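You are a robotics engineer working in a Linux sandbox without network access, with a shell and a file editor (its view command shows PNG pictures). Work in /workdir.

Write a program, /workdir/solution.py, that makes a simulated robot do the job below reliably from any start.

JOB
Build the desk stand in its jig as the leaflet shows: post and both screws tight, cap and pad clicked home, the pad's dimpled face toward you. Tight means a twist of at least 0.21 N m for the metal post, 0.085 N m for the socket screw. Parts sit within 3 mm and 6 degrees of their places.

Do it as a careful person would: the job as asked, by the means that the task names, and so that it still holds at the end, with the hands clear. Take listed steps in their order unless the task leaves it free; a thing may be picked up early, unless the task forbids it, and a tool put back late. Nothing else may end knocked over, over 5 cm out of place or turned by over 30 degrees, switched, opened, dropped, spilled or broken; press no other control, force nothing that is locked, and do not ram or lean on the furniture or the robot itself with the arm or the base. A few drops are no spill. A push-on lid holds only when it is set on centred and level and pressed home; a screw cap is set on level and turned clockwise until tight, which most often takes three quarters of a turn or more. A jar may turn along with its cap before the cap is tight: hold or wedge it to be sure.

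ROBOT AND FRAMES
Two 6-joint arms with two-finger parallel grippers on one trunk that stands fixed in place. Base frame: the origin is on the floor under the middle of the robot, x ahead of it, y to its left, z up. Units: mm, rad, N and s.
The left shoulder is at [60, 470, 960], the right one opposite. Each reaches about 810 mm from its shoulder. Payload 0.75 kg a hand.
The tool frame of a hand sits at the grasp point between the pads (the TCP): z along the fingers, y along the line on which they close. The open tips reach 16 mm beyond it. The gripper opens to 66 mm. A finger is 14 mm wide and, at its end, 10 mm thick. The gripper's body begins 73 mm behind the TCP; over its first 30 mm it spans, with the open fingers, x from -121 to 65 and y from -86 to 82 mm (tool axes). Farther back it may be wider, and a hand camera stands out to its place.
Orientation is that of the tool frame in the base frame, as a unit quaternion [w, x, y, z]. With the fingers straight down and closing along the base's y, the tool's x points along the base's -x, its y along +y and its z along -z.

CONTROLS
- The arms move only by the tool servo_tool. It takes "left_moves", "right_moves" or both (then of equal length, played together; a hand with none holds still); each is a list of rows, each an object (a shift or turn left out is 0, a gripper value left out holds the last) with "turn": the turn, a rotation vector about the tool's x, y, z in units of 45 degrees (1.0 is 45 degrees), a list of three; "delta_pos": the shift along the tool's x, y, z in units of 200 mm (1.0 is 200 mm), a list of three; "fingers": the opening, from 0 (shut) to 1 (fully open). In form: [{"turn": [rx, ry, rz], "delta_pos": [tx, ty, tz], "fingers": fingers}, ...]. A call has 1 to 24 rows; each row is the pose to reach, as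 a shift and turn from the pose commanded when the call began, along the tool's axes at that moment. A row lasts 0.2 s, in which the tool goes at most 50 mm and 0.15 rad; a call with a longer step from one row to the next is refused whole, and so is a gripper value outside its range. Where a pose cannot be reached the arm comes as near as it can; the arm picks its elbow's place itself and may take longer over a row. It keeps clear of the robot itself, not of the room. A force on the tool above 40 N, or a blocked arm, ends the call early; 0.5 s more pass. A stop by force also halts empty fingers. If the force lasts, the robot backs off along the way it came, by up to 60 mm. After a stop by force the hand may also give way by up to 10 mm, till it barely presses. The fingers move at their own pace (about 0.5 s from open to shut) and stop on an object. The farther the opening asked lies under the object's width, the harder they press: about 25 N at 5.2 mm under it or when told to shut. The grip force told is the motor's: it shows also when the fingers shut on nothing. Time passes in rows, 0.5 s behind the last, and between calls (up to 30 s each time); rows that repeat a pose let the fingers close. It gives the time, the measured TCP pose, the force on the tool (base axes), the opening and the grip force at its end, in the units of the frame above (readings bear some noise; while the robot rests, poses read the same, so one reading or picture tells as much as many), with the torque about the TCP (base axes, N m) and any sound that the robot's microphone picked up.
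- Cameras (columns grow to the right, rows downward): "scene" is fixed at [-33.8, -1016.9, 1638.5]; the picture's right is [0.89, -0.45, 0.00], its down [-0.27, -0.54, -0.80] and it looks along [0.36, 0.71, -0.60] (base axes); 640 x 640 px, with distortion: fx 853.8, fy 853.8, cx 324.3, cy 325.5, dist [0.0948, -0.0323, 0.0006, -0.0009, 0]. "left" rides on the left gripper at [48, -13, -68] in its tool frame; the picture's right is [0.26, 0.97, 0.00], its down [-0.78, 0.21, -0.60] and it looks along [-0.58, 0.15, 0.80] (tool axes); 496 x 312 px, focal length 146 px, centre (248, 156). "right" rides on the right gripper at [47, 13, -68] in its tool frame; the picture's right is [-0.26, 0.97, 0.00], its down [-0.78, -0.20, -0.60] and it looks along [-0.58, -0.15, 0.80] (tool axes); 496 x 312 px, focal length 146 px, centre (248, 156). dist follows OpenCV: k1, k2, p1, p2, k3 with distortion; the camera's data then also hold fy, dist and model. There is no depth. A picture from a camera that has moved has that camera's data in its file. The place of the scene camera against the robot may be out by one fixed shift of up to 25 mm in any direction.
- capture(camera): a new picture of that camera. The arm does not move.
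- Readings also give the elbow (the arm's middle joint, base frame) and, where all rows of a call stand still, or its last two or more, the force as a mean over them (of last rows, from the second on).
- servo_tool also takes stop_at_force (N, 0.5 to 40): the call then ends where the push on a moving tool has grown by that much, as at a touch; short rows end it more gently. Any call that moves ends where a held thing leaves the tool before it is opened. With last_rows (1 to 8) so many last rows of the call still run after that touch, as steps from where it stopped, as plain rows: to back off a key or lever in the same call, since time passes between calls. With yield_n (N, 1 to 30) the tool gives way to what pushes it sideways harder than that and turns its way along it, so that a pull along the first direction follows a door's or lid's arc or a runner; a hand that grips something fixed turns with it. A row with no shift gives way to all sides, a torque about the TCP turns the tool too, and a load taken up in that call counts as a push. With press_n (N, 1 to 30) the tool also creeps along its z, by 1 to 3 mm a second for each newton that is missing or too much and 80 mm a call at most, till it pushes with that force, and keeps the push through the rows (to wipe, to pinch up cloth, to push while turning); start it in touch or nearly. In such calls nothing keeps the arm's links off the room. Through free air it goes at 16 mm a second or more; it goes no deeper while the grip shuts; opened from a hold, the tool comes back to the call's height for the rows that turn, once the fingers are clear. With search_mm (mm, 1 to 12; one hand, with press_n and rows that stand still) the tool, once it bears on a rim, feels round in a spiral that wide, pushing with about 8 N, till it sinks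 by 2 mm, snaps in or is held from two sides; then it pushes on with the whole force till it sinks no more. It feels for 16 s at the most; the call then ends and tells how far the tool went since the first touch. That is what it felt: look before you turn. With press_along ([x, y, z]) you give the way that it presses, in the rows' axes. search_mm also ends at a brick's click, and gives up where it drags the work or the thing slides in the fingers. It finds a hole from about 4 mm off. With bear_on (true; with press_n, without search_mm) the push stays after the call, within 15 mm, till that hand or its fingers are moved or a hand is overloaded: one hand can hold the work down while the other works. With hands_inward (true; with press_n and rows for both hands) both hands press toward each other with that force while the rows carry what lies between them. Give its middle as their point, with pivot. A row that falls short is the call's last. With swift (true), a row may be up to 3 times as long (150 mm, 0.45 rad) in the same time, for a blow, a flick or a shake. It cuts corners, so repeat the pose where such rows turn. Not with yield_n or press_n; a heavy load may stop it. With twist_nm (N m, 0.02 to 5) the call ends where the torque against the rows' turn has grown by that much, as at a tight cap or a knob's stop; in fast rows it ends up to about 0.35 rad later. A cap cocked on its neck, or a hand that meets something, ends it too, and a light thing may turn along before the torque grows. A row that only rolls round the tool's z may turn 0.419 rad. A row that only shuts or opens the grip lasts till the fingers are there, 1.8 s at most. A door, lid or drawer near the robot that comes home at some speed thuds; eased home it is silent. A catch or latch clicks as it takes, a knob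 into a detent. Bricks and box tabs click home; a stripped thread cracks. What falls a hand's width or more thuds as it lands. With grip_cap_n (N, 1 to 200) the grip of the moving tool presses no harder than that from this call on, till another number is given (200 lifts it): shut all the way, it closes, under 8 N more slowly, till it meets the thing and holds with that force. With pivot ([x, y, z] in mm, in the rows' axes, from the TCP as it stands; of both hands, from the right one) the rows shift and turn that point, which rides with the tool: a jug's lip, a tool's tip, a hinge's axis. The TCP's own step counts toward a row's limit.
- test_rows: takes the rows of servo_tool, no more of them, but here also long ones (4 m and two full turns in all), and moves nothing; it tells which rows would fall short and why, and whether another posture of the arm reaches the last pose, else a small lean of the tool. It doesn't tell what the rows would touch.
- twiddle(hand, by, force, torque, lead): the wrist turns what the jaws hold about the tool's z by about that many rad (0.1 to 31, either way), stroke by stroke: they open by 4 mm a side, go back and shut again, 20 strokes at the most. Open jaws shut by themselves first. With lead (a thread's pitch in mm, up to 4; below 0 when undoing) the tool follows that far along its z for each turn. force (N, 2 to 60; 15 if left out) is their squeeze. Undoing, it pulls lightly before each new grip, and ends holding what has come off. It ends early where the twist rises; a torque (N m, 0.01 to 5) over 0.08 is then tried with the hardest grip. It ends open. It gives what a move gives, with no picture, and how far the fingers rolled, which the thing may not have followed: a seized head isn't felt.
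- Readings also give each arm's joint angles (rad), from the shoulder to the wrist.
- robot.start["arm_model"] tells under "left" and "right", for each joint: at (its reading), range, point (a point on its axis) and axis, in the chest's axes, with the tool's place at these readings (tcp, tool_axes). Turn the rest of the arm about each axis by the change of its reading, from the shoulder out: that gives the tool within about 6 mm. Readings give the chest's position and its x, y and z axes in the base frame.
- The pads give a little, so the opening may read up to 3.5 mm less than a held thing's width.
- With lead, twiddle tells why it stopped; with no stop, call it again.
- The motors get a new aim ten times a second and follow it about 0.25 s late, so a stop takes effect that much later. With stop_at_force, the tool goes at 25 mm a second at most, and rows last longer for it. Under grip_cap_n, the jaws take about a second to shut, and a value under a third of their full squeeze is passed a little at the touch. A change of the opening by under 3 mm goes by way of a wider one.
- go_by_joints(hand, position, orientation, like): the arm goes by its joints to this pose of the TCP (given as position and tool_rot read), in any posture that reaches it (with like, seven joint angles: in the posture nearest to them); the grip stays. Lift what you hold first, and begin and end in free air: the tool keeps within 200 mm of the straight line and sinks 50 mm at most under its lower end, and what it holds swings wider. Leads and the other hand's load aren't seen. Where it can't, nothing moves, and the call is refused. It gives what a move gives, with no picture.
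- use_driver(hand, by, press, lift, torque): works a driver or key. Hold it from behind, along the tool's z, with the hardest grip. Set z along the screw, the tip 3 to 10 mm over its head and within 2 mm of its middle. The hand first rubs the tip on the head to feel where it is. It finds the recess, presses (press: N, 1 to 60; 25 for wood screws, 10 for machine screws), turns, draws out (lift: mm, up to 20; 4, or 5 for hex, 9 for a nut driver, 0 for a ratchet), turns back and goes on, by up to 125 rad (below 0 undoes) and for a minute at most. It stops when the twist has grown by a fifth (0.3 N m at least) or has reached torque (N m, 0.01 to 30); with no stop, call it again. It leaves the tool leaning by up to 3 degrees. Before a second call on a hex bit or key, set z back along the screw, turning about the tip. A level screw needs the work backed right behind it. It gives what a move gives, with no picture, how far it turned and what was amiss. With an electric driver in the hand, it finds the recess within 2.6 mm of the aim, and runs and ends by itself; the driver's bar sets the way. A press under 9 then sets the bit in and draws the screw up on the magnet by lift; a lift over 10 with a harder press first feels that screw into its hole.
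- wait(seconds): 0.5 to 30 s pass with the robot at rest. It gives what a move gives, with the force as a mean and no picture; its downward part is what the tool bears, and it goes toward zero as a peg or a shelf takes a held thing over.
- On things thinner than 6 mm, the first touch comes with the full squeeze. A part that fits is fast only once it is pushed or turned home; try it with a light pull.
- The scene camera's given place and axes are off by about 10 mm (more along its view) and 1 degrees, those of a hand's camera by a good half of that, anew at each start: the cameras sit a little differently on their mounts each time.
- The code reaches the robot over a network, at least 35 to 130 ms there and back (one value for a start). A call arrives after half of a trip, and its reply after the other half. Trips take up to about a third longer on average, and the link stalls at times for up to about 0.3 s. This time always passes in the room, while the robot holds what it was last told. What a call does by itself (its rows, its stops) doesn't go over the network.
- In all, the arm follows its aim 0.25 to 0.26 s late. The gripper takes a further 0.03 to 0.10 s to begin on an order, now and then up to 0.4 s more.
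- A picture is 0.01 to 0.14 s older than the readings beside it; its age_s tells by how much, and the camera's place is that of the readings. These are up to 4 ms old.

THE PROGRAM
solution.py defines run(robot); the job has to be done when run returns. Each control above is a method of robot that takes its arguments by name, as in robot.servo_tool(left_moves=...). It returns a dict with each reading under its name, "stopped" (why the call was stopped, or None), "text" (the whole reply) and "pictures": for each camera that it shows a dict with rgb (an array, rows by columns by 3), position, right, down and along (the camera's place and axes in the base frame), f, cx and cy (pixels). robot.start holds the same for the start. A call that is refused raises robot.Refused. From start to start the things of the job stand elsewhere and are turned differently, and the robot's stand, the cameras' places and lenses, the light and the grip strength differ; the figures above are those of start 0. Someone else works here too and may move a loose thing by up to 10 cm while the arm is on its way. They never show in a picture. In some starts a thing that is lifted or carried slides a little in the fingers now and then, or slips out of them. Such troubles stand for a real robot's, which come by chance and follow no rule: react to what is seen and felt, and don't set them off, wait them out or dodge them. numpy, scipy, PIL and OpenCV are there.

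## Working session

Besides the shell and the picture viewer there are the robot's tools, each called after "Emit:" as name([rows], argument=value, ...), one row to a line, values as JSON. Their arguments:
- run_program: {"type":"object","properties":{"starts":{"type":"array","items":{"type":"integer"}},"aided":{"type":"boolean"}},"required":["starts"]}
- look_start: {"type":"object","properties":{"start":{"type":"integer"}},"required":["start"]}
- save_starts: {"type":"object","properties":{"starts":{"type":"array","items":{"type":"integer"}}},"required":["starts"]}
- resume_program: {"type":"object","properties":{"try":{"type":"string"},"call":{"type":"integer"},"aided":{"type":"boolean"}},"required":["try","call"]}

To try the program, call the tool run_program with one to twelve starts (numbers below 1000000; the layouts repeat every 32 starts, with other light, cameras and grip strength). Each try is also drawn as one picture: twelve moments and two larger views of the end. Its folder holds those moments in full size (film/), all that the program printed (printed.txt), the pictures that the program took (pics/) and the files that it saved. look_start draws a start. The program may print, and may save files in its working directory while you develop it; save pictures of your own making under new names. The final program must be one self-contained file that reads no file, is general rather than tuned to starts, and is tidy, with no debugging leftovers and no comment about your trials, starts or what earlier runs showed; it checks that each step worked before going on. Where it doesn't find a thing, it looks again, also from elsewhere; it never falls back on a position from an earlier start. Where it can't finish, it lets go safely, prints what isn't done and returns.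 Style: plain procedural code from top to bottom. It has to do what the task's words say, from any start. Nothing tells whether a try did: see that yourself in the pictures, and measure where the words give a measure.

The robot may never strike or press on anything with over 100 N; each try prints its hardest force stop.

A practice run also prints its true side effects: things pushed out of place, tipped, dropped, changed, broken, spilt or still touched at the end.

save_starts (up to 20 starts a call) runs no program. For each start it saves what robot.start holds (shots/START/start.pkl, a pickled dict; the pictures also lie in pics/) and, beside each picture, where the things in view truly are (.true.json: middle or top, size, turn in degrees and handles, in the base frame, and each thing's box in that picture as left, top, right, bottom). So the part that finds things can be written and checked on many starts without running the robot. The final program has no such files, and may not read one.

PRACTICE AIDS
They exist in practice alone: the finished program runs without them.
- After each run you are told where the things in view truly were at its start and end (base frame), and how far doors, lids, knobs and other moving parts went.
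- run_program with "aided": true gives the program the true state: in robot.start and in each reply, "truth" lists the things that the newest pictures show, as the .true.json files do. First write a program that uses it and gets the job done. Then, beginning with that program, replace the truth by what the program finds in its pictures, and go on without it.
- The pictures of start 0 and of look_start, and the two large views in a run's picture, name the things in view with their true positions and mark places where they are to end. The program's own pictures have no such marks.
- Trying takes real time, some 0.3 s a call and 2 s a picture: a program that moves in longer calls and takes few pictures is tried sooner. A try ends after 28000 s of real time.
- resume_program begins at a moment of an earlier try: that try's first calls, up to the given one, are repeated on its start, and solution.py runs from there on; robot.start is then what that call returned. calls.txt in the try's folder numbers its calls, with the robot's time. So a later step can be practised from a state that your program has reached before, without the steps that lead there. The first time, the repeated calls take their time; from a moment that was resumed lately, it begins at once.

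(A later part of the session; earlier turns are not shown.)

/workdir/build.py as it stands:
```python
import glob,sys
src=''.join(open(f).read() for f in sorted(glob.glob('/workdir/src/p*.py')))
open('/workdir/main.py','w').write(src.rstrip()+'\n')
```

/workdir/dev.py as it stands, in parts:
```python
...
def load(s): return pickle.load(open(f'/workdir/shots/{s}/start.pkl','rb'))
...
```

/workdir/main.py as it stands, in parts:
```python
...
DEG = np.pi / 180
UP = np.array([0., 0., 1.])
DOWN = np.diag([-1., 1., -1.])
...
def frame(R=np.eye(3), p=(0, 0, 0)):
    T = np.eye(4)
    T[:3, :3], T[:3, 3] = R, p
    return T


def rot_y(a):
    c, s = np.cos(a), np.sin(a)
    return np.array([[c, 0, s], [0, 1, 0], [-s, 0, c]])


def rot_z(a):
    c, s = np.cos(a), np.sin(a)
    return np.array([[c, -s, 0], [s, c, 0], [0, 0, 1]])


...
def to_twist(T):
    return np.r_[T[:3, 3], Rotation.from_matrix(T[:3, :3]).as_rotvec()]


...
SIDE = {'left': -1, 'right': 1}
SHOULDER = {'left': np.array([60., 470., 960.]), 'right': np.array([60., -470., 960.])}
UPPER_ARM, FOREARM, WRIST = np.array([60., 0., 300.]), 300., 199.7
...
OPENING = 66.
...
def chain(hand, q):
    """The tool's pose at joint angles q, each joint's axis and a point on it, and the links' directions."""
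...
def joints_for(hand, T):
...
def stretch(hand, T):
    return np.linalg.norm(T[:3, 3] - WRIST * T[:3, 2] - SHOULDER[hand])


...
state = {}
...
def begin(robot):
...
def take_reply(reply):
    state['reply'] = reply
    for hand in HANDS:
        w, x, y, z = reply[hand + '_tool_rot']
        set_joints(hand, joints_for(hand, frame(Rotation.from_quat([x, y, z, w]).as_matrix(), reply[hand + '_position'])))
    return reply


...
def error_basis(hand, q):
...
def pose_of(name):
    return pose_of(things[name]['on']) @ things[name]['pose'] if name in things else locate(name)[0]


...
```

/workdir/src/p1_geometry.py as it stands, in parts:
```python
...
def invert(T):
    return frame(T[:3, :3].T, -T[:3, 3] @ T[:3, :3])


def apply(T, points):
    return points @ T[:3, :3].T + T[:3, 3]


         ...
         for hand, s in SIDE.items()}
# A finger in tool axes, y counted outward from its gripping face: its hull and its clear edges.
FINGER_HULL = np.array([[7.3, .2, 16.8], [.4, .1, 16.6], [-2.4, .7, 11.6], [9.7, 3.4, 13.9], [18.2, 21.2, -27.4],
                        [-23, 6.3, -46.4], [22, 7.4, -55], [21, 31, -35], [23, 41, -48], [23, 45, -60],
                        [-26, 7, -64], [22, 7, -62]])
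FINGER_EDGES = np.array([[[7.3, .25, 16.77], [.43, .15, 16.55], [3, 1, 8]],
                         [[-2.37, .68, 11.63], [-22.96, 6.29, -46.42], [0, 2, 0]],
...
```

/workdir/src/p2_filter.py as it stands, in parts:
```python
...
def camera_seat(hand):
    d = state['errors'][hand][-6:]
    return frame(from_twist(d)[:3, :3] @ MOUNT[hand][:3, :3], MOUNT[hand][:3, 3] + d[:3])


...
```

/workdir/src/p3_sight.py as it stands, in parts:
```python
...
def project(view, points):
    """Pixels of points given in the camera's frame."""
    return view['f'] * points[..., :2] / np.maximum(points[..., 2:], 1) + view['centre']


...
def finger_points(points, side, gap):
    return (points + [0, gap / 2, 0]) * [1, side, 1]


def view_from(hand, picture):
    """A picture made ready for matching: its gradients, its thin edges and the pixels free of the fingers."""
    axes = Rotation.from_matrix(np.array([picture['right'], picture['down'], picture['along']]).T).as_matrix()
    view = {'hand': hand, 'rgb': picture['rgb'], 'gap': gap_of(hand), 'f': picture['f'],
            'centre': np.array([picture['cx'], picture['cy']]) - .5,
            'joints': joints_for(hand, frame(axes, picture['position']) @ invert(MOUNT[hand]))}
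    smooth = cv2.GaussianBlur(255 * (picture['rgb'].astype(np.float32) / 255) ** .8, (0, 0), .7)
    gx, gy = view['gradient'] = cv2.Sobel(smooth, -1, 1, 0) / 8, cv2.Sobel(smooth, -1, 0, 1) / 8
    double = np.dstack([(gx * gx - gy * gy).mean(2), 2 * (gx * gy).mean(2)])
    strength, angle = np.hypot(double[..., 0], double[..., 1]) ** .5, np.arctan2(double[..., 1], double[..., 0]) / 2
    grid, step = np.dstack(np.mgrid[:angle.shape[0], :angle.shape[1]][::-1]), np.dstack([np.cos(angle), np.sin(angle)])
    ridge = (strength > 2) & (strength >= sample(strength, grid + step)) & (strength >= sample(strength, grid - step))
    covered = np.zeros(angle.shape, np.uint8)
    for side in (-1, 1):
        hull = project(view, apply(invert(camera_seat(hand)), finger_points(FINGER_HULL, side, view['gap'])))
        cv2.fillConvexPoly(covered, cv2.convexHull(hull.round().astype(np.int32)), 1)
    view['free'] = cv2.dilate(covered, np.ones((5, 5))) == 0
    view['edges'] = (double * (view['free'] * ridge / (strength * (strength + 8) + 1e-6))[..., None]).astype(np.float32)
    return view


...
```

View /workdir/v/a.png

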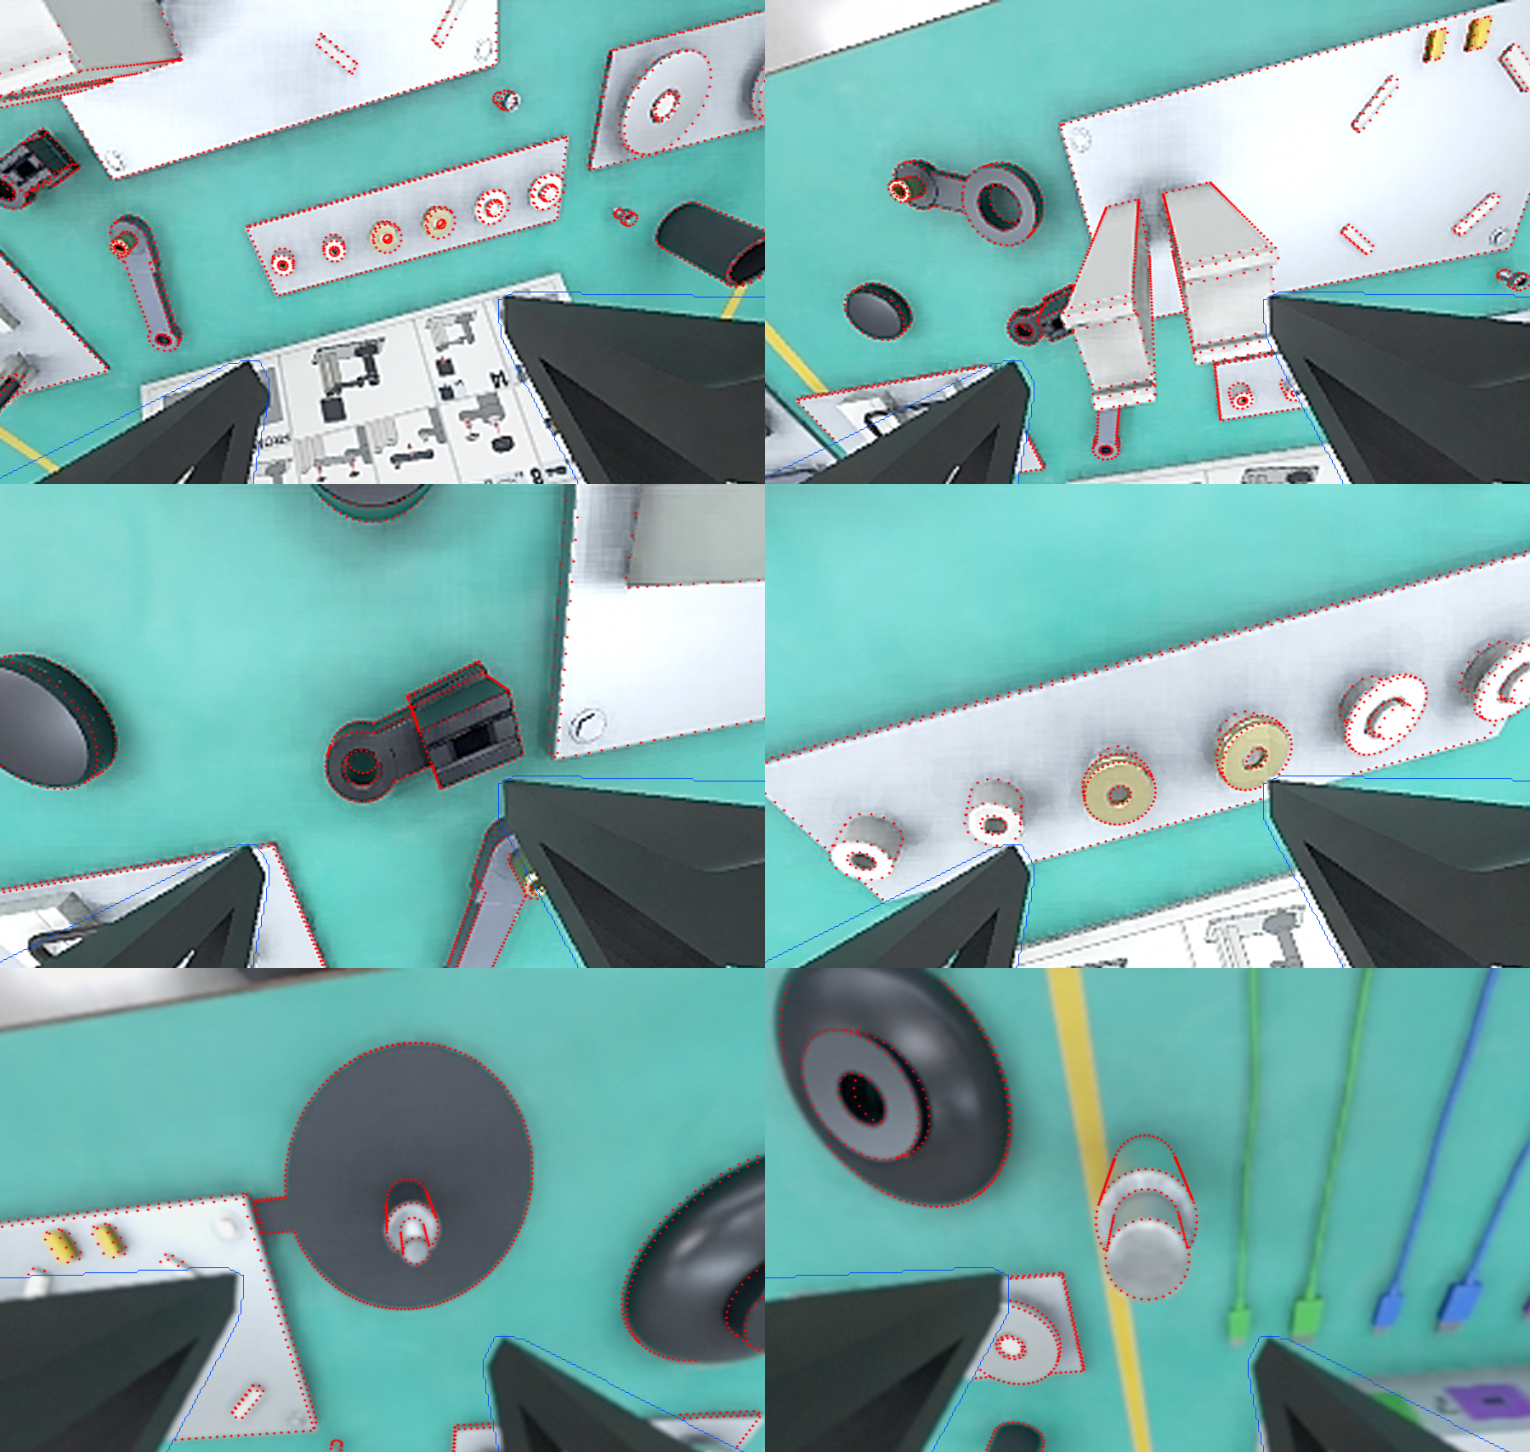

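```bash
cd /workdir; df -h . | tail -1; ls runs/006_start0/pics | head -12; du -sh runs/006_start0/*; head -c 900 runs/006_start0/calls.txt; grep -n capture runs/006_start0/calls.txt | head -4
python - <<'E'
import re
s=open('/workdir/src/p1_geometry.py').read()
a=s.index('FINGER_HULL = '); b=s.index('FINGER_EDGES = ')
s=s[:a]+'''FINGER_BLADE = np.array([[7.3, .2, 16.8], [.4, .1, 16.6], [-2.4, .7, 11.6], [9.7, 3.4, 13.9], [18.2, 21.2, -27.4],
                         [-23, 6.3, -46.4], [22, 7.4, -55], [-26, 7, -64], [22, 7, -62]])
FINGER_ROOT = np.array([[18.2, 21.2, -27.4], [20, 31, -36], [22, 41, -48], [22, 45, -60], [22, 7.4, -55], [0, 9, -62]])
'''+s[b:]
s=s.replace("its hull and its clear edges","the hulls of its two halves, its clear edges")
open('/workdir/src/p1_geometry.py','w').write(s)
s=open('/workdir/src/p3_sight.py').read()
s=s.replace('''        hull = project(view, apply(invert(camera_seat(hand)), finger_points(FINGER_HULL, side, view['gap'])))
        cv2.fillConvexPoly(covered, cv2.convexHull(hull.round().astype(np.int32)), 1)
''','''        for half in (FINGER_BLADE, FINGER_ROOT):
            hull = project(view, apply(invert(camera_seat(hand)), finger_points(half, side, view['gap'])))
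            cv2.fillConvexPoly(covered, cv2.convexHull(hull.round().astype(np.int32)), 1)
''')
open('/workdir/src/p3_sight.py','w').write(s)
E
```

```text
/dev/vda        252G  1.6G   80G   2% /
000_left.json
000_left.png
000_right.json
000_right.png
000_scene.json
000_scene.png
003_left.json
003_left.png
004_right.json
004_right.png
006_left.json
006_left.png
8.0K	runs/006_start0/calls.txt
20K	runs/006_start0/cams.pkl
2.7M	runs/006_start0/film
1.3M	runs/006_start0/film.png
59M	runs/006_start0/log.pkl
30M	runs/006_start0/pics
12K	runs/006_start0/printed.txt
4.0K	runs/006_start0/solution.py
52K	runs/006_start0/tracks.pkl
1 1.6 s servo_tool
2 2.8 s servo_tool
3 2.9 s capture
4 3.0 s capture
5 4.4 s servo_tool
6 4.5 s capture
7 4.6 s capture
8 6.1 s servo_tool
9 6.2 s capture
10 6.3 s capture
11 7.7 s servo_tool
12 7.8 s capture
13 7.9 s capture
14 9.3 s servo_tool
15 9.4 s capture
16 9.5 s capture
17 10.9 s servo_tool
18 11.0 s capture
19 11.1 s capture
20 12.6 s servo_tool
21 12.7 s capture
22 12.8 s capture
23 15.2 s servo_tool
24 16.0 s servo_tool
25 18.2 s servo_tool
26 19.2 s servo_tool
27 19.3 s capture
28 21.2 s servo_tool
29 21.3 s capture
30 23.5 s servo_tool
31 23.7 s capture
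32 24.5 s servo_tool
33 27.6 s servo_tool
34 28.6 s servo_tool
35 28.7 s capture
36 30.6 s servo_tool
37 30.6 s capture
38 32.9 s servo_tool
39 33.0 s capture
40 33.8 s servo_tool
41 36.8 s servo_tool
42 37.8 s servo_tool
43 38.0 s capture
44 39.8 s servo_tool
45 39.9 s capture
46 42.1 s servo_tool
47 42.2 s capture
48 43.03:3 2.9 s capture
4:4 3.0 s capture
6:6 4.5 s capture
7:7 4.6 s capture
```

```bash
cd /workdir; cat > src/p4_motion.py <<'E'
# ---------------------------------------------------------------- moving

REACH = 594.
CRUISE = 975.


def order(control, **arguments):
    return take_reply(getattr(state['robot'], control)(**arguments))


def tool_pose(point, heading, tilt=0.):
    """The tool at a point, its camera looking along a heading, its fingers tilted that way."""
    return frame(rot_z(heading) @ rot_y(-tilt) @ DOWN, point)


def raised(T, height):
    return frame(T[:3, :3], T[:3, 3] + height * UP)


def within_reach(hand, T):
    """The pose, drawn toward the shoulder at its own height as far as the arm needs."""
    T = T.copy()
    while stretch(hand, T) > REACH:
        inward = (SHOULDER[hand] - T[:3, 3] + WRIST * T[:3, 2])[:2]
        T[:2, 3] += 2 * inward / np.linalg.norm(inward)
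    return T


def read_pose(hand, T=None):
    """The pose that is read now, or that will be read when the tool truly is at T."""
    if T is None:
        return chain(hand, state['joints'][hand])[0]
    q = joints_for(hand, T)
    return chain(hand, q - error_basis(hand, q) @ state['errors'][hand][:-6])[0]


def leg(hand, start, end, pace):
    """Poses along a straight line, turning as the joints would, a row apart."""
    q0, q1 = joints_for(hand, start), joints_for(hand, end)
    count = max(1, int(np.ceil(np.linalg.norm(end[:3, 3] - start[:3, 3]) / pace)))
    while True:
        poses = [start] + [frame(chain(hand, q0 + s * (q1 - q0))[0][:3, :3], start[:3, 3] + s * (end[:3, 3] - start[:3, 3]))
                           for s in np.arange(1, count + 1) / count]
        if max(np.linalg.norm(to_twist(invert(a) @ b)[3:]) for a, b in zip(poses, poses[1:])) < .14:
            return poses[1:]
        count += 1


def as_row(shift):
    twist = to_twist(shift)
    return {'delta_pos': (twist[:3] / 200).tolist(), 'turn': (twist[3:] / (45 * DEG)).tolist()}


def move(hand, *goals, pace=45., gap=None, **options):
    """Takes the tool through true poses along straight lines."""
    poses = [read_pose(hand)]
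    for goal in goals:
        poses += leg(hand, poses[-1], read_pose(hand, goal), pace)
    while len(poses) > 1:
        rows = [as_row(invert(poses[0]) @ pose) for pose in poses[1:21]]
        if gap is not None:
            rows[0]['fingers'] = gap / OPENING
        reply = order('servo_tool', **{hand + '_moves': rows}, **options)
        if reply['stopped']:
            break
        poses = poses[len(rows):]
    return reply


def travel(hand, goal, height=CRUISE, gap=None):
    """Goes up, across above everything, and down to the goal."""
    start = pose_of(hand)
    over = [within_reach(hand, raised(T, height - T[2, 3])) for T in (start, goal) if T[2, 3] < height - 10]
    return move(hand, *over, goal, gap=gap)


def park(hand):
    travel(hand, tool_pose((290, -SIDE[hand] * 470, 1040), 0))


E
cat > hooks.py <<'E'
"""dev only: records calls, replays them offline"""
import pickle, os, json, numpy as np
from PIL import Image
class Refused(Exception): pass
class Recorder:
    def __init__(s,robot,first=0):
        s.robot=robot; s.start=robot.start; s.Refused=robot.Refused; s.n=first; s.file=open('log.pkl','wb'); s.truth=robot.start.get('truth')
        s.dump('start',{},robot.start)
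    def dump(s,name,k,r):
        if r is not None:
            r=dict(r)
            if r.get('pictures') and name!='start': r['pictures']={c:{a:b for a,b in p.items() if a!='rgb'} for c,p in r['pictures'].items()}
        pickle.dump((s.n,name,k,r),s.file); s.file.flush()
    def __getattr__(s,name):
        def call(**k):
            s.n+=1
            try: r=getattr(s.robot,name)(**k)
            except s.Refused as e:
                s.dump(name,k,{'refused':str(e)}); raise
            if r.get('truth'): s.truth=r['truth']
            s.dump(name,k,r); return r
        return call
def read_log(folder):
    out=[]
    with open(folder+'/log.pkl','rb') as f:
        while True:
            try: out.append(pickle.load(f))
            except EOFError: return out
def with_rgb(folder,n,r):
    r=dict(r)
    if r.get('pictures'):
        r['pictures']={c:(p if 'rgb' in p else dict(p,rgb=np.array(Image.open(f'{folder}/pics/{n:03d}_{c}.png').convert('RGB')))) for c,p in r['pictures'].items()}
    return r
class Diverged(BaseException): pass
class Replay:
    Refused=Refused
    def __init__(s,folder,after=None):
        s.folder=folder; s.log=read_log(folder); s.start=s.log[0][3]; s.i=0; s.n=s.log[0][0]; s.truth=s.start.get('truth')
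        if after is not None: s.i=[l[0] for l in s.log].index(after); s.n=after
    def __getattr__(s,name):
        def call(**k):
            s.i+=1
            if s.i>=len(s.log) or s.log[s.i][1]!=name: raise Diverged(s.n)
            s.n,_,_,r=s.log[s.i]
            if 'refused' in r: raise Refused(r['refused'])
            if r.get('truth'): s.truth=r['truth']
            return with_rgb(s.folder,s.n,r)
        return call
E
cat > solution.py <<'E'
import sys,os; os.environ['OPENBLAS_NUM_THREADS']='1'; sys.path.insert(0,'/workdir')
from main import *
import hooks
def run(robot):
    begin(hooks.Recorder(robot))
    park('left')
    for hand in ('right','left'):
        s=-SIDE[hand]
        L={'right':[(340,-430,0,0),(340,-240,-20,0),(340,-120,30,0),(340,0,0,0),(440,-10,35,15),(440,-130,-10,15),(440,-280,20,15),(440,-450,-20,15),(550,-450,0,30),(540,-280,-15,30),(520,-130,20,30)],
           'left':[(340,340,0,0),(340,190,20,0),(340,60,-30,0),(340,-30,0,0),(440,0,-35,15),(440,130,10,15),(440,320,-10,15),(550,330,0,30),(540,180,15,30),(520,50,-20,30)]}[hand]
        for x,y,h,t in L:
            r=move(hand,within_reach(hand,tool_pose((x,y,975),h*DEG,t*DEG)))
            if r['stopped']: print(hand,x,y,r['stopped'])
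            robot=state['robot']; robot.capture(camera=hand)
        park(hand)
E
python build.py
```

```text
(no output)
```

Emit:
run_program(starts=[0,1,2,3,4,5,6,7,8,9,10,11])

```text
start 0: the program ran to its end; ended at 44 s after 45 calls; force stops 0; side effects: none; picture: runs/008_start0/film.png
truly, at the start (base frame, mm): foot plate middle [363.0, 71.0, 776.0], turned 0.0 degrees; steel weight middle [525.0, 226.0, 769.0], turned -91.0 degrees; steel weight middle [522.0, 131.0, 769.0], turned -91.0 degrees; base dome middle [404.0, 213.0, 766.0], turned 24.0 degrees; grip sleeve middle [627.0, 192.0, 790.0], turned 33.0 degrees; arm collar middle [376.0, -308.0, 765.0], turned -114.0 degrees; swivel arm middle [553.0, -270.0, 766.0], turned 162.0 degrees; pad holder middle [461.0, -293.0, 766.0], turned 103.0 degrees; nylon washer middle [558.0, 54.0, 767.0], turned -90.0 degrees; brass cup washer middle [558.0, -32.0, 769.0], turned -90.0 degrees; nylon washer middle [558.0, 11.0, 767.0], turned -90.0 degrees; brass cup washer middle [558.0, -75.0, 769.0], turned -90.0 degrees; metal post middle [445.0, 314.0, 805.0], turned 137.0 degrees; post cap middle [432.0, -410.0, 757.0], turned -170.0 degrees; sample charging pad middle [585.0, -443.0, 820.0], turned -91.0 degrees; socket screw middle [596.0, 127.0, 759.0], turned -139.0 degrees
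truly, at the end (base frame, mm): foot plate middle [363.0, 71.0, 776.0], turned 0.0 degrees; steel weight middle [525.0, 226.0, 769.0], turned -91.0 degrees; steel weight middle [522.0, 131.0, 769.0], turned -91.0 degrees; grip sleeve middle [627.0, 192.0, 790.0], turned 33.0 degrees; arm collar middle [376.0, -308.0, 765.0], turned -114.0 degrees; swivel arm middle [553.0, -270.0, 766.0], turned 162.0 degrees; pad holder middle [461.0, -293.0, 766.0], turned 103.0 degrees; nylon washer middle [558.0, 54.0, 767.0], turned -90.0 degrees; brass cup washer middle [558.0, -32.0, 769.0], turned -90.0 degrees; nylon washer middle [558.0, 11.0, 767.0], turned -90.0 degrees; brass cup washer middle [558.0, -75.0, 769.0], turned -90.0 degrees; metal post middle [445.0, 314.0, 805.0], turned 137.0 degrees; post cap middle [432.0, -410.0, 757.0], turned -170.0 degrees; sample charging pad middle [585.0, -443.0, 820.0], turned -91.0 degrees; socket screw middle [596.0, 127.0, 759.0], turned -139.0 degrees; socket screw middle [497.0, 27.0, 759.0], turned -169.0 degrees

start 1: the program ran to its end; ended at 44 s after 45 calls; force stops 0; side effects: none; picture: runs/008_start1/film.png
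truly, at the start (base frame, mm): foot plate middle [339.0, 169.0, 776.0], turned -68.0 degrees; steel weight middle [465.0, 275.0, 769.0], turned -90.0 degrees; steel weight middle [465.0, 180.0, 769.0], turned -90.0 degrees; base dome middle [330.0, 329.0, 766.0], turned -5.0 degrees; grip sleeve middle [551.0, 328.0, 790.0], turned -49.0 degrees; arm collar middle [641.0, -362.0, 765.0], turned 5.0 degrees; swivel arm middle [343.0, -348.0, 766.0], turned -75.0 degrees; pad holder middle [349.0, -254.0, 766.0], turned 178.0 degrees; brass cup washer middle [516.0, -31.0, 769.0], turned -98.0 degrees; nylon washer middle [522.0, 11.0, 767.0], turned -98.0 degrees; brass cup washer middle [510.0, -74.0, 769.0], turned -98.0 degrees; metal post middle [456.0, 114.0, 805.0], turned -79.0 degrees; post cap middle [309.0, -455.0, 757.0], turned -96.0 degrees; sample charging pad middle [550.0, -345.0, 820.0], turned -90.0 degrees; socket screw middle [524.0, -226.0, 759.0], turned -45.0 degrees; socket screw middle [266.0, 40.0, 759.0], turned 51.0 degrees
truly, at the end (base frame, mm): foot plate middle [339.0, 169.0, 776.0], turned -68.0 degrees; steel weight middle [465.0, 275.0, 769.0], turned -90.0 degrees; steel weight middle [465.0, 180.0, 769.0], turned -90.0 degrees; base dome middle [330.0, 329.0, 766.0], turned -5.0 degrees; grip sleeve middle [551.0, 328.0, 790.0], turned -49.0 degrees; arm collar middle [641.0, -362.0, 765.0], turned 5.0 degrees; swivel arm middle [343.0, -348.0, 766.0], turned -75.0 degrees; pad holder middle [349.0, -254.0, 766.0], turned 178.0 degrees; nylon washer middle [528.0, 54.0, 767.0], turned -98.0 degrees; brass cup washer middle [516.0, -31.0, 769.0], turned -98.0 degrees; nylon washer middle [522.0, 11.0, 767.0], turned -98.0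 degrees; brass cup washer middle [510.0, -74.0, 769.0], turned -98.0 degrees; metal post middle [456.0, 114.0, 805.0], turned -79.0 degrees; post cap middle [309.0, -455.0, 757.0], turned -96.0 degrees; sample charging pad middle [550.0, -345.0, 820.0], turned -90.0 degrees; socket screw middle [524.0, -226.0, 759.0], turned -45.0 degrees

start 2: the program ran to its end; ended at 42 s after 45 calls; force stops 0; side effects: none; picture: runs/008_start2/film.png
truly, at the start (base frame, mm): foot plate middle [341.0, 238.0, 776.0], turned 0.0 degrees; steel weight middle [465.0, 325.0, 769.0], turned -90.0 degrees; steel weight middle [465.0, 230.0, 769.0], turned -90.0 degrees; base dome middle [326.0, 367.0, 766.0], turned -160.0 degrees; grip sleeve middle [658.0, 308.0, 790.0], turned 169.0 degrees; arm collar middle [292.0, -222.0, 765.0], turned -48.0 degrees; swivel arm middle [379.0, -274.0, 766.0], turned -106.0 degrees; pad holder middle [318.0, -407.0, 766.0], turned -24.0 degrees; nylon washer middle [507.0, 136.0, 767.0], turned -86.0 degrees; brass cup washer middle [514.0, 51.0, 769.0], turned -86.0 degrees; nylon washer middle [511.0, 94.0, 767.0], turned -86.0 degrees; brass cup washer middle [517.0, 8.0, 769.0], turned -86.0 degrees; metal post middle [595.0, 266.0, 805.0], turned 74.0 degrees; post cap middle [298.0, -320.0, 757.0], turned -35.0 degrees; sample charging pad middle [523.0, -266.0, 820.0], turned -91.0 degrees; socket screw middle [345.0, 21.0, 767.0], turned -142.0 degrees
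truly, at the end (base frame, mm): grip sleeve middle [658.0, 308.0, 790.0], turned 169.0 degrees; arm collar middle [292.0, -222.0, 765.0], turned -48.0 degrees; swivel arm middle [379.0, -274.0, 766.0], turned -106.0 degrees; pad holder middle [318.0, -407.0, 766.0], turned -24.0 degrees; brass cup washer middle [514.0, 51.0, 769.0], turned -86.0 degrees; brass cup washer middle [517.0, 8.0, 769.0], turned -86.0 degrees; metal post middle [595.0, 266.0, 805.0], turned 74.0 degrees; post cap middle [298.0, -320.0, 757.0], turned -35.0 degrees; sample charging pad middle [523.0, -266.0, 820.0], turned -91.0 degrees; socket screw middle [345.0, 21.0, 767.0], turned -142.0 degrees; socket screw middle [448.0, -110.0, 759.0], turned -9.0 degrees; bottom shell middle [335.0, -509.0, 771.0], turned 0.0 degrees; green test lead middle [376.0, 482.0, 752.0]; bottom shell middle [435.0, -509.0, 771.0], turned 0.0 degrees; blue test lead middle [376.0, 570.0, 752.0]; shell board middle [435.0, -503.0, 758.0], turned -90.0 degrees

start 3: the program ran to its end; ended at 46 s after 45 calls; force stops 0; side effects: none; picture: runs/008_start3/film.png
truly, at the start (base frame, mm): foot plate middle [317.0, 69.0, 776.0], turned -61.0 degrees; steel weight middle [478.0, 196.0, 769.0], turned -88.0 degrees; steel weight middle [481.0, 101.0, 769.0], turned -88.0 degrees; base dome middle [362.0, 226.0, 766.0], turned 138.0 degrees; grip sleeve middle [666.0, 180.0, 790.0], turned -136.0 degrees; arm collar middle [296.0, -354.0, 765.0], turned -107.0 degrees; swivel arm middle [279.0, -94.0, 766.0], turned 77.0 degrees; pad holder middle [324.0, -482.0, 766.0], turned -161.0 degrees; nylon washer middle [543.0, -61.0, 767.0], turned -95.0 degrees; brass cup washer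 middle [535.0, -147.0, 769.0], turned -95.0 degrees; nylon washer middle [539.0, -104.0, 767.0], turned -95.0 degrees; brass cup washer middle [531.0, -190.0, 769.0], turned -95.0 degrees; metal post middle [561.0, 263.0, 805.0], turned 8.0 degrees; post cap middle [394.0, -341.0, 757.0], turned -92.0 degrees; sample charging pad middle [551.0, -434.0, 820.0], turned -89.0 degrees; socket screw middle [566.0, 106.0, 759.0], turned -64.0 degrees
truly, at the end (base frame, mm): foot plate middle [317.0, 69.0, 776.0], turned -61.0 degrees; steel weight middle [478.0, 196.0, 769.0], turned -88.0 degrees; base dome middle [362.0, 226.0, 766.0], turned 138.0 degrees; grip sleeve middle [666.0, 180.0, 790.0], turned -136.0 degrees; arm collar middle [296.0, -354.0, 765.0], turned -107.0 degrees; swivel arm middle [279.0, -94.0, 766.0], turned 77.0 degrees; pad holder middle [324.0, -482.0, 766.0], turned -161.0 degrees; nylon washer middle [543.0, -61.0, 767.0], turned -95.0 degrees; brass cup washer middle [535.0, -147.0, 769.0], turned -95.0 degrees; nylon washer middle [539.0, -104.0, 767.0], turned -95.0 degrees; brass cup washer middle [531.0, -190.0, 769.0], turned -95.0 degrees; metal post middle [561.0, 263.0, 805.0], turned 8.0 degrees; post cap middle [394.0, -341.0, 757.0], turned -92.0 degrees; sample charging pad middle [551.0, -434.0, 820.0], turned -89.0 degrees; socket screw middle [566.0, 106.0, 759.0], turned -64.0 degrees; socket screw middle [458.0, -55.0, 759.0], turned -167.0 degrees

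start 4: the program ran to its end; ended at 43 s after 45 calls; force stops 0; side effects: none; picture: runs/008_start4/film.png
truly, at the start (base frame, mm): foot plate middle [353.0, 133.0, 776.0], turned -74.0 degrees; steel weight middle [465.0, 225.0, 769.0], turned -90.0 degrees; steel weight middle [465.0, 130.0, 769.0], turned -90.0 degrees; base dome middle [299.0, 304.0, 766.0], turned 90.0 degrees; grip sleeve middle [546.0, 228.0, 790.0], turned 110.0 degrees; arm collar middle [281.0, -231.0, 765.0], turned 91.0 degrees; swivel arm middle [355.0, -372.0, 766.0], turned -76.0 degrees; pad holder middle [451.0, -173.0, 766.0], turned 96.0 degrees; nylon washer middle [538.0, 53.0, 767.0], turned -90.0 degrees; brass cup washer middle [538.0, -33.0, 769.0], turned -90.0 degrees; nylon washer middle [538.0, 10.0, 767.0], turned -90.0 degrees; brass cup washer middle [537.0, -76.0, 769.0], turned -90.0 degrees; metal post middle [606.0, 216.0, 805.0], turned -1.0 degrees; post cap middle [375.0, -492.0, 757.0], turned 37.0 degrees; sample charging pad middle [542.0, -437.0, 820.0], turned -87.0 degrees; socket screw middle [350.0, -9.0, 767.0], turned -100.0 degrees
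truly, at the end (base frame, mm): foot plate middle [353.0, 133.0, 776.0], turned -74.0 degrees; steel weight middle [465.0, 225.0, 769.0], turned -90.0 degrees; steel weight middle [465.0, 130.0, 769.0], turned -90.0 degrees; base dome middle [299.0, 304.0, 766.0], turned 90.0 degrees; grip sleeve middle [546.0, 228.0, 790.0], turned 110.0 degrees; arm collar middle [281.0, -231.0, 765.0], turned 91.0 degrees; swivel arm middle [355.0, -372.0, 766.0], turned -76.0 degrees; pad holder middle [451.0, -173.0, 766.0], turned 96.0 degrees; nylon washer middle [538.0, 53.0, 767.0], turned -90.0 degrees; brass cup washer middle [538.0, -33.0, 769.0], turned -90.0 degrees; nylon washer middle [538.0, 10.0, 767.0], turned -90.0 degrees; brass cup washer middle [537.0, -76.0, 769.0], turned -90.0 degrees; metal post middle [606.0, 216.0, 805.0], turned -1.0 degrees; post cap middle [375.0, -492.0, 757.0], turned 37.0 degrees; sample charging pad middle [542.0, -437.0, 820.0], turned -87.0 degrees; socket screw middle [350.0, -9.0, 767.0], turned -100.0 degrees

start 5: the program ran to its end; ended at 43 s after 45 calls; force stops 0; side effects: none; picture: runs/008_start5/film.png
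truly, at the start (base frame, mm): foot plate middle [373.0, 106.0, 776.0], turned -140.0 degrees; steel weight middle [503.0, 237.0, 769.0], turned -81.0 degrees; steel weight middle [518.0, 143.0, 769.0], turned -81.0 degrees; base dome middle [397.0, 277.0, 766.0], turned -178.0 degrees; grip sleeve middle [545.0, 329.0, 790.0], turned -69.0 degrees; arm collar middle [334.0, -340.0, 765.0], turned 72.0 degrees; swivel arm middle [280.0, -37.0, 766.0], turned 77.0 degrees; pad holder middle [611.0, -439.0, 766.0], turned 56.0 degrees; nylon washer middle [524.0, 54.0, 767.0], turned -89.0 degrees; brass cup washer middle [526.0, -31.0, 769.0], turned -89.0 degrees; nylon washer middle [525.0, 11.0, 767.0], turned -89.0 degrees; brass cup washer middle [527.0, -74.0, 769.0], turned -89.0 degrees; metal post middle [448.0, -11.0, 805.0], turned -169.0 degrees; post cap middle [362.0, -499.0, 757.0], turned -129.0 degrees; sample charging pad middle [515.0, -427.0, 820.0], turned -79.0 degrees; socket screw middle [607.0, 134.0, 759.0], turned 12.0 degrees
truly, at the end (base frame, mm): foot plate middle [373.0, 106.0, 776.0], turned -140.0 degrees; steel weight middle [503.0, 237.0, 769.0], turned -81.0 degrees; steel weight middle [518.0, 143.0, 769.0], turned -81.0 degrees; base dome middle [397.0, 277.0, 766.0], turned -178.0 degrees; grip sleeve middle [545.0, 329.0, 790.0], turned -69.0 degrees; arm collar middle [334.0, -340.0, 765.0], turned 72.0 degrees; swivel arm middle [280.0, -37.0, 766.0], turned 77.0 degrees; pad holder middle [611.0, -439.0, 766.0], turned 56.0 degrees; nylon washer middle [524.0, 54.0, 767.0], turned -89.0 degrees; brass cup washer middle [526.0, -31.0, 769.0], turned -89.0 degrees; nylon washer middle [525.0, 11.0, 767.0], turned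 -89.0 degrees; brass cup washer middle [527.0, -74.0, 769.0], turned -89.0 degrees; metal post middle [448.0, -11.0, 805.0], turned -169.0 degrees; post cap middle [362.0, -499.0, 757.0], turned -129.0 degrees; sample charging pad middle [515.0, -427.0, 820.0], turned -79.0 degrees; socket screw middle [607.0, 134.0, 759.0], turned 12.0 degrees

start 6: the program ran to its end; ended at 42 s after 45 calls; force stops 0; side effects: none; picture: runs/008_start6/film.png
truly, at the start (base frame, mm): foot plate middle [386.0, 150.0, 776.0], turned 108.0 degrees; steel weight middle [515.0, 225.0, 769.0], turned -90.0 degrees; steel weight middle [515.0, 130.0, 769.0], turned -90.0 degrees; base dome middle [396.0, 295.0, 766.0], turned -10.0 degrees; grip sleeve middle [634.0, 235.0, 790.0], turned 101.0 degrees; arm collar middle [385.0, -343.0, 765.0], turned 3.0 degrees; swivel arm middle [403.0, -501.0, 766.0], turned 9.0 degrees; pad holder middle [535.0, -287.0, 766.0], turned 94.0 degrees; nylon washer middle [545.0, 58.0, 767.0], turned -88.0 degrees; brass cup washer middle [547.0, -28.0, 769.0], turned -88.0 degrees; nylon washer middle [546.0, 15.0, 767.0], turned -88.0 degrees; brass cup washer middle [548.0, -71.0, 769.0], turned -88.0 degrees; metal post middle [641.0, 171.0, 805.0], turned -132.0 degrees; post cap middle [336.0, -417.0, 757.0], turned 24.0 degrees; sample charging pad middle [601.0, -436.0, 820.0], turned -85.0 degrees; socket screw middle [533.0, -233.0, 759.0], turned 78.0 degrees
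truly, at the end (base frame, mm): foot plate middle [386.0, 150.0, 776.0], turned 108.0 degrees; steel weight middle [515.0, 225.0, 769.0], turned -90.0 degrees; steel weight middle [515.0, 130.0, 769.0], turned -90.0 degrees; base dome middle [396.0, 295.0, 766.0], turned -10.0 degrees; grip sleeve middle [634.0, 235.0, 790.0], turned 101.0 degrees; arm collar middle [385.0, -343.0, 765.0], turned 3.0 degrees; swivel arm middle [403.0, -501.0, 766.0], turned 9.0 degrees; pad holder middle [535.0, -287.0, 766.0], turned 94.0 degrees; nylon washer middle [545.0, 58.0, 767.0], turned -88.0 degrees; brass cup washer middle [547.0, -28.0, 769.0], turned -88.0 degrees; nylon washer middle [546.0, 15.0, 767.0], turned -88.0 degrees; brass cup washer middle [548.0, -71.0, 769.0], turned -88.0 degrees; metal post middle [641.0, 171.0, 805.0], turned -132.0 degrees; post cap middle [336.0, -417.0, 757.0], turned 24.0 degrees; sample charging pad middle [601.0, -436.0, 820.0], turned -85.0 degrees; socket screw middle [533.0, -233.0, 759.0], turned 78.0 degrees

start 7: the program ran to its end; ended at 43 s after 45 calls; force stops 0; side effects: none; picture: runs/008_start7/film.png
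truly, at the start (base frame, mm): foot plate middle [389.0, 122.0, 776.0], turned -66.0 degrees; steel weight middle [515.0, 225.0, 769.0], turned -90.0 degrees; steel weight middle [515.0, 130.0, 769.0], turned -90.0 degrees; base dome middle [393.0, 259.0, 766.0], turned 74.0 degrees; grip sleeve middle [678.0, 235.0, 790.0], turned 163.0 degrees; arm collar middle [365.0, -419.0, 765.0], turned 81.0 degrees; swivel arm middle [432.0, -322.0, 766.0], turned -82.0 degrees; pad holder middle [563.0, -254.0, 766.0], turned -105.0 degrees; nylon washer middle [546.0, 36.0, 767.0], turned -89.0 degrees; brass cup washer middle [547.0, -50.0, 769.0], turned -89.0 degrees; nylon washer middle [546.0, -7.0, 767.0], turned -89.0 degrees; brass cup washer middle [548.0, -93.0, 769.0], turned -89.0 degrees; metal post middle [605.0, 235.0, 805.0], turned 22.0 degrees; post cap middle [371.0, -295.0, 757.0], turned 18.0 degrees; sample charging pad middle [579.0, -420.0, 820.0], turned -87.0 degrees; socket screw middle [472.0, -4.0, 767.0], turned 137.0 degrees
truly, at the end (base frame, mm): foot plate middle [389.0, 122.0, 776.0], turned -66.0 degrees; steel weight middle [515.0, 225.0, 769.0], turned -90.0 degrees; steel weight middle [515.0, 130.0, 769.0], turned -90.0 degrees; base dome middle [393.0, 259.0, 766.0], turned 74.0 degrees; grip sleeve middle [678.0, 235.0, 790.0], turned 163.0 degrees; arm collar middle [365.0, -419.0, 765.0], turned 81.0 degrees; swivel arm middle [432.0, -322.0, 766.0], turned -82.0 degrees; pad holder middle [563.0, -254.0, 766.0], turned -105.0 degrees; nylon washer middle [546.0, 36.0, 767.0], turned -89.0 degrees; brass cup washer middle [547.0, -50.0, 769.0], turned -89.0 degrees; nylon washer middle [546.0, -7.0, 767.0], turned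 -89.0 degrees; brass cup washer middle [548.0, -93.0, 769.0], turned -89.0 degrees; metal post middle [605.0, 235.0, 805.0], turned 22.0 degrees; post cap middle [371.0, -295.0, 757.0], turned 18.0 degrees; sample charging pad middle [579.0, -420.0, 820.0], turned -87.0 degrees; socket screw middle [472.0, -4.0, 767.0], turned 137.0 degrees

start 8: the program ran to its end; ended at 45 s after 45 calls; force stops 0; side effects: none; picture: runs/008_start8/film.png
truly, at the start (base frame, mm): foot plate middle [357.0, 172.0, 776.0], turned -85.0 degrees; steel weight middle [470.0, 276.0, 769.0], turned -87.0 degrees; steel weight middle [476.0, 182.0, 769.0], turned -87.0 degrees; base dome middle [353.0, 291.0, 766.0], turned 170.0 degrees; grip sleeve middle [671.0, 318.0, 790.0], turned 124.0 degrees; arm collar middle [334.0, -277.0, 765.0], turned -149.0 degrees; swivel arm middle [665.0, -375.0, 766.0], turned -56.0 degrees; pad holder middle [504.0, -161.0, 766.0], turned 11.0 degrees; nylon washer middle [520.0, 105.0, 767.0], turned -90.0 degrees; brass cup washer middle [520.0, 19.0, 769.0], turned -90.0 degrees; nylon washer middle [520.0, 62.0, 767.0], turned -90.0 degrees; brass cup washer middle [520.0, -24.0, 769.0], turned -90.0 degrees; metal post middle [606.0, 186.0, 805.0], turned -72.0 degrees; post cap middle [364.0, -372.0, 757.0], turned 55.0 degrees; sample charging pad middle [538.0, -367.0, 820.0], turned -91.0 degrees; socket screw middle [327.0, -5.0, 767.0], turned -138.0 degrees
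truly, at the end (base frame, mm): steel weight middle [470.0, 276.0, 769.0], turned -87.0 degrees; steel weight middle [476.0, 182.0, 769.0], turned -87.0 degrees; base dome middle [353.0, 291.0, 766.0], turned 170.0 degrees; grip sleeve middle [671.0, 318.0, 790.0], turned 124.0 degrees; arm collar middle [334.0, -277.0, 765.0], turned -149.0 degrees; swivel arm middle [665.0, -375.0, 766.0], turned -56.0 degrees; pad holder middle [504.0, -161.0, 766.0], turned 11.0 degrees; brass cup washer middle [520.0, 19.0, 769.0], turned -90.0 degrees; brass cup washer middle [520.0, -24.0, 769.0], turned -90.0 degrees; metal post middle [606.0, 186.0, 805.0], turned -72.0 degrees; post cap middle [364.0, -372.0, 757.0], turned 55.0 degrees; sample charging pad middle [538.0, -367.0, 820.0], turned -91.0 degrees; socket screw middle [452.0, -58.0, 759.0], turned -1.0 degrees; bottom shell middle [335.0, -559.0, 771.0], turned 0.0 degrees; green test lead middle [376.0, 432.0, 752.0]; blue test lead middle [376.0, 520.0, 752.0]

start 9: the program ran to its end; ended at 44 s after 45 calls; force stops 0; side effects: none; picture: runs/008_start9/film.png
truly, at the start (base frame, mm): foot plate middle [364.0, 118.0, 776.0], turned 141.0 degrees; steel weight middle [502.0, 241.0, 769.0], turned -78.0 degrees; steel weight middle [522.0, 149.0, 769.0], turned -78.0 degrees; base dome middle [375.0, 268.0, 766.0], turned -155.0 degrees; grip sleeve middle [647.0, 176.0, 790.0], turned -55.0 degrees; arm collar middle [362.0, -392.0, 765.0], turned -29.0 degrees; swivel arm middle [701.0, -393.0, 766.0], turned -36.0 degrees; pad holder middle [351.0, -502.0, 766.0], turned -59.0 degrees; nylon washer middle [520.0, 55.0, 767.0], turned -90.0 degrees; brass cup washer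 middle [520.0, -31.0, 769.0], turned -90.0 degrees; nylon washer middle [520.0, 12.0, 767.0], turned -90.0 degrees; brass cup washer middle [520.0, -74.0, 769.0], turned -90.0 degrees; metal post middle [451.0, -50.0, 805.0], turned -148.0 degrees; post cap middle [537.0, -246.0, 757.0], turned -39.0 degrees; sample charging pad middle [524.0, -402.0, 820.0], turned -93.0 degrees; hex key middle [463.0, -381.0, 770.0], turned -93.0 degrees
truly, at the end (base frame, mm): foot plate middle [364.0, 118.0, 776.0], turned 141.0 degrees; steel weight middle [502.0, 241.0, 769.0], turned -78.0 degrees; steel weight middle [522.0, 149.0, 769.0], turned -78.0 degrees; base dome middle [375.0, 268.0, 766.0], turned -155.0 degrees; grip sleeve middle [647.0, 176.0, 790.0], turned -55.0 degrees; arm collar middle [362.0, -392.0, 765.0], turned -29.0 degrees; swivel arm middle [701.0, -393.0, 766.0], turned -36.0 degrees; pad holder middle [351.0, -502.0, 766.0], turned -59.0 degrees; nylon washer middle [520.0, 55.0, 767.0], turned -90.0 degrees; brass cup washer middle [520.0, -31.0, 769.0], turned -90.0 degrees; nylon washer middle [520.0, 12.0, 767.0], turned -90.0 degrees; brass cup washer middle [520.0, -74.0, 769.0], turned -90.0 degrees; metal post middle [451.0, -50.0, 805.0], turned -148.0 degrees; post cap middle [537.0, -246.0, 757.0], turned -39.0 degrees; sample charging pad middle [524.0, -402.0, 820.0], turned -93.0 degrees; socket screw middle [468.0, -229.0, 759.0], turned -129.0 degrees

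start 10: the program ran to its end; ended at 44 s after 45 calls; force stops 0; side effects: none; picture: runs/008_start10/film.png
truly, at the start (base frame, mm): foot plate middle [405.0, 108.0, 776.0], turned -74.0 degrees; steel weight middle [522.0, 235.0, 769.0], turned -86.0 degrees; steel weight middle [528.0, 140.0, 769.0], turned -86.0 degrees; base dome middle [404.0, 269.0, 766.0], turned -99.0 degrees; grip sleeve middle [652.0, 262.0, 790.0], turned 140.0 degrees; arm collar middle [351.0, -291.0, 765.0], turned -36.0 degrees; swivel arm middle [445.0, -382.0, 766.0], turned -93.0 degrees; pad holder middle [574.0, -255.0, 766.0], turned -166.0 degrees; nylon washer middle [572.0, 58.0, 767.0], turned -97.0 degrees; brass cup washer middle [561.0, -27.0, 769.0], turned -97.0 degrees; nylon washer middle [567.0, 16.0, 767.0], turned -97.0 degrees; brass cup washer middle [556.0, -70.0, 769.0], turned -97.0 degrees; metal post middle [611.0, 174.0, 805.0], turned -154.0 degrees; post cap middle [369.0, -484.0, 757.0], turned 93.0 degrees; sample charging pad middle [587.0, -409.0, 820.0], turned -93.0 degrees; fastener board middle [559.0, -46.0, 761.0], turned -97.0 degrees
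truly, at the end (base frame, mm): foot plate middle [405.0, 108.0, 776.0], turned -74.0 degrees; steel weight middle [522.0, 235.0, 769.0], turned -86.0 degrees; steel weight middle [528.0, 140.0, 769.0], turned -86.0 degrees; base dome middle [404.0, 269.0, 766.0], turned -99.0 degrees; grip sleeve middle [652.0, 262.0, 790.0], turned 140.0 degrees; arm collar middle [351.0, -291.0, 765.0], turned -36.0 degrees; swivel arm middle [445.0, -382.0, 766.0], turned -93.0 degrees; pad holder middle [574.0, -255.0, 766.0], turned -166.0 degrees; nylon washer middle [572.0, 58.0, 767.0], turned -97.0 degrees; brass cup washer middle [561.0, -27.0, 769.0], turned -97.0 degrees; nylon washer middle [567.0, 16.0, 767.0], turned -97.0 degrees; brass cup washer middle [556.0, -70.0, 769.0], turned -97.0 degrees; metal post middle [611.0, 174.0, 805.0], turned -154.0 degrees; post cap middle [369.0, -484.0, 757.0], turned 93.0 degrees; sample charging pad middle [587.0, -409.0, 820.0], turned -93.0 degrees; socket screw middle [321.0, 28.0, 759.0], turned 26.0 degrees

start 11: the program ran to its end; ended at 44 s after 45 calls; force stops 0; side effects: none; picture: runs/008_start11/film.png
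truly, at the start (base frame, mm): foot plate middle [414.0, 86.0, 776.0], turned -79.0 degrees; steel weight middle [584.0, 234.0, 769.0], turned -91.0 degrees; steel weight middle [582.0, 139.0, 769.0], turned -91.0 degrees; base dome middle [384.0, 263.0, 766.0], turned -55.0 degrees; grip sleeve middle [501.0, 237.0, 790.0], turned -37.0 degrees; arm collar middle [359.0, -339.0, 765.0], turned 124.0 degrees; swivel arm middle [459.0, -369.0, 766.0], turned -88.0 degrees; pad holder middle [536.0, -269.0, 766.0], turned 27.0 degrees; nylon washer middle [531.0, 25.0, 767.0], turned -81.0 degrees; brass cup washer middle [544.0, -60.0, 769.0], turned -81.0 degrees; nylon washer middle [538.0, -18.0, 767.0], turned -81.0 degrees; brass cup washer middle [551.0, -103.0, 769.0], turned -81.0 degrees; metal post middle [664.0, 143.0, 805.0], turned -6.0 degrees; post cap middle [452.0, -471.0, 757.0], turned -126.0 degrees; sample charging pad middle [638.0, -430.0, 820.0], turned -92.0 degrees; socket screw middle [619.0, -153.0, 759.0], turned 72.0 degrees
truly, at the end (base frame, mm): foot plate middle [414.0, 86.0, 776.0], turned -79.0 degrees; steel weight middle [584.0, 234.0, 769.0], turned -91.0 degrees; steel weight middle [582.0, 139.0, 769.0], turned -91.0 degrees; base dome middle [384.0, 263.0, 766.0], turned -55.0 degrees; grip sleeve middle [501.0, 237.0, 790.0], turned -37.0 degrees; arm collar middle [359.0, -339.0, 765.0], turned 124.0 degrees; swivel arm middle [459.0, -369.0, 766.0], turned -88.0 degrees; pad holder middle [536.0, -269.0, 766.0], turned 27.0 degrees; nylon washer middle [531.0, 25.0, 767.0], turned -81.0 degrees; brass cup washer middle [544.0, -60.0, 769.0], turned -81.0 degrees; nylon washer middle [538.0, -18.0, 767.0], turned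 -81.0 degrees; brass cup washer middle [551.0, -103.0, 769.0], turned -81.0 degrees; metal post middle [664.0, 143.0, 805.0], turned -6.0 degrees; post cap middle [452.0, -471.0, 757.0], turned -126.0 degrees; sample charging pad middle [638.0, -430.0, 820.0], turned -92.0 degrees; socket screw middle [619.0, -153.0, 759.0], turned 72.0 degrees
```

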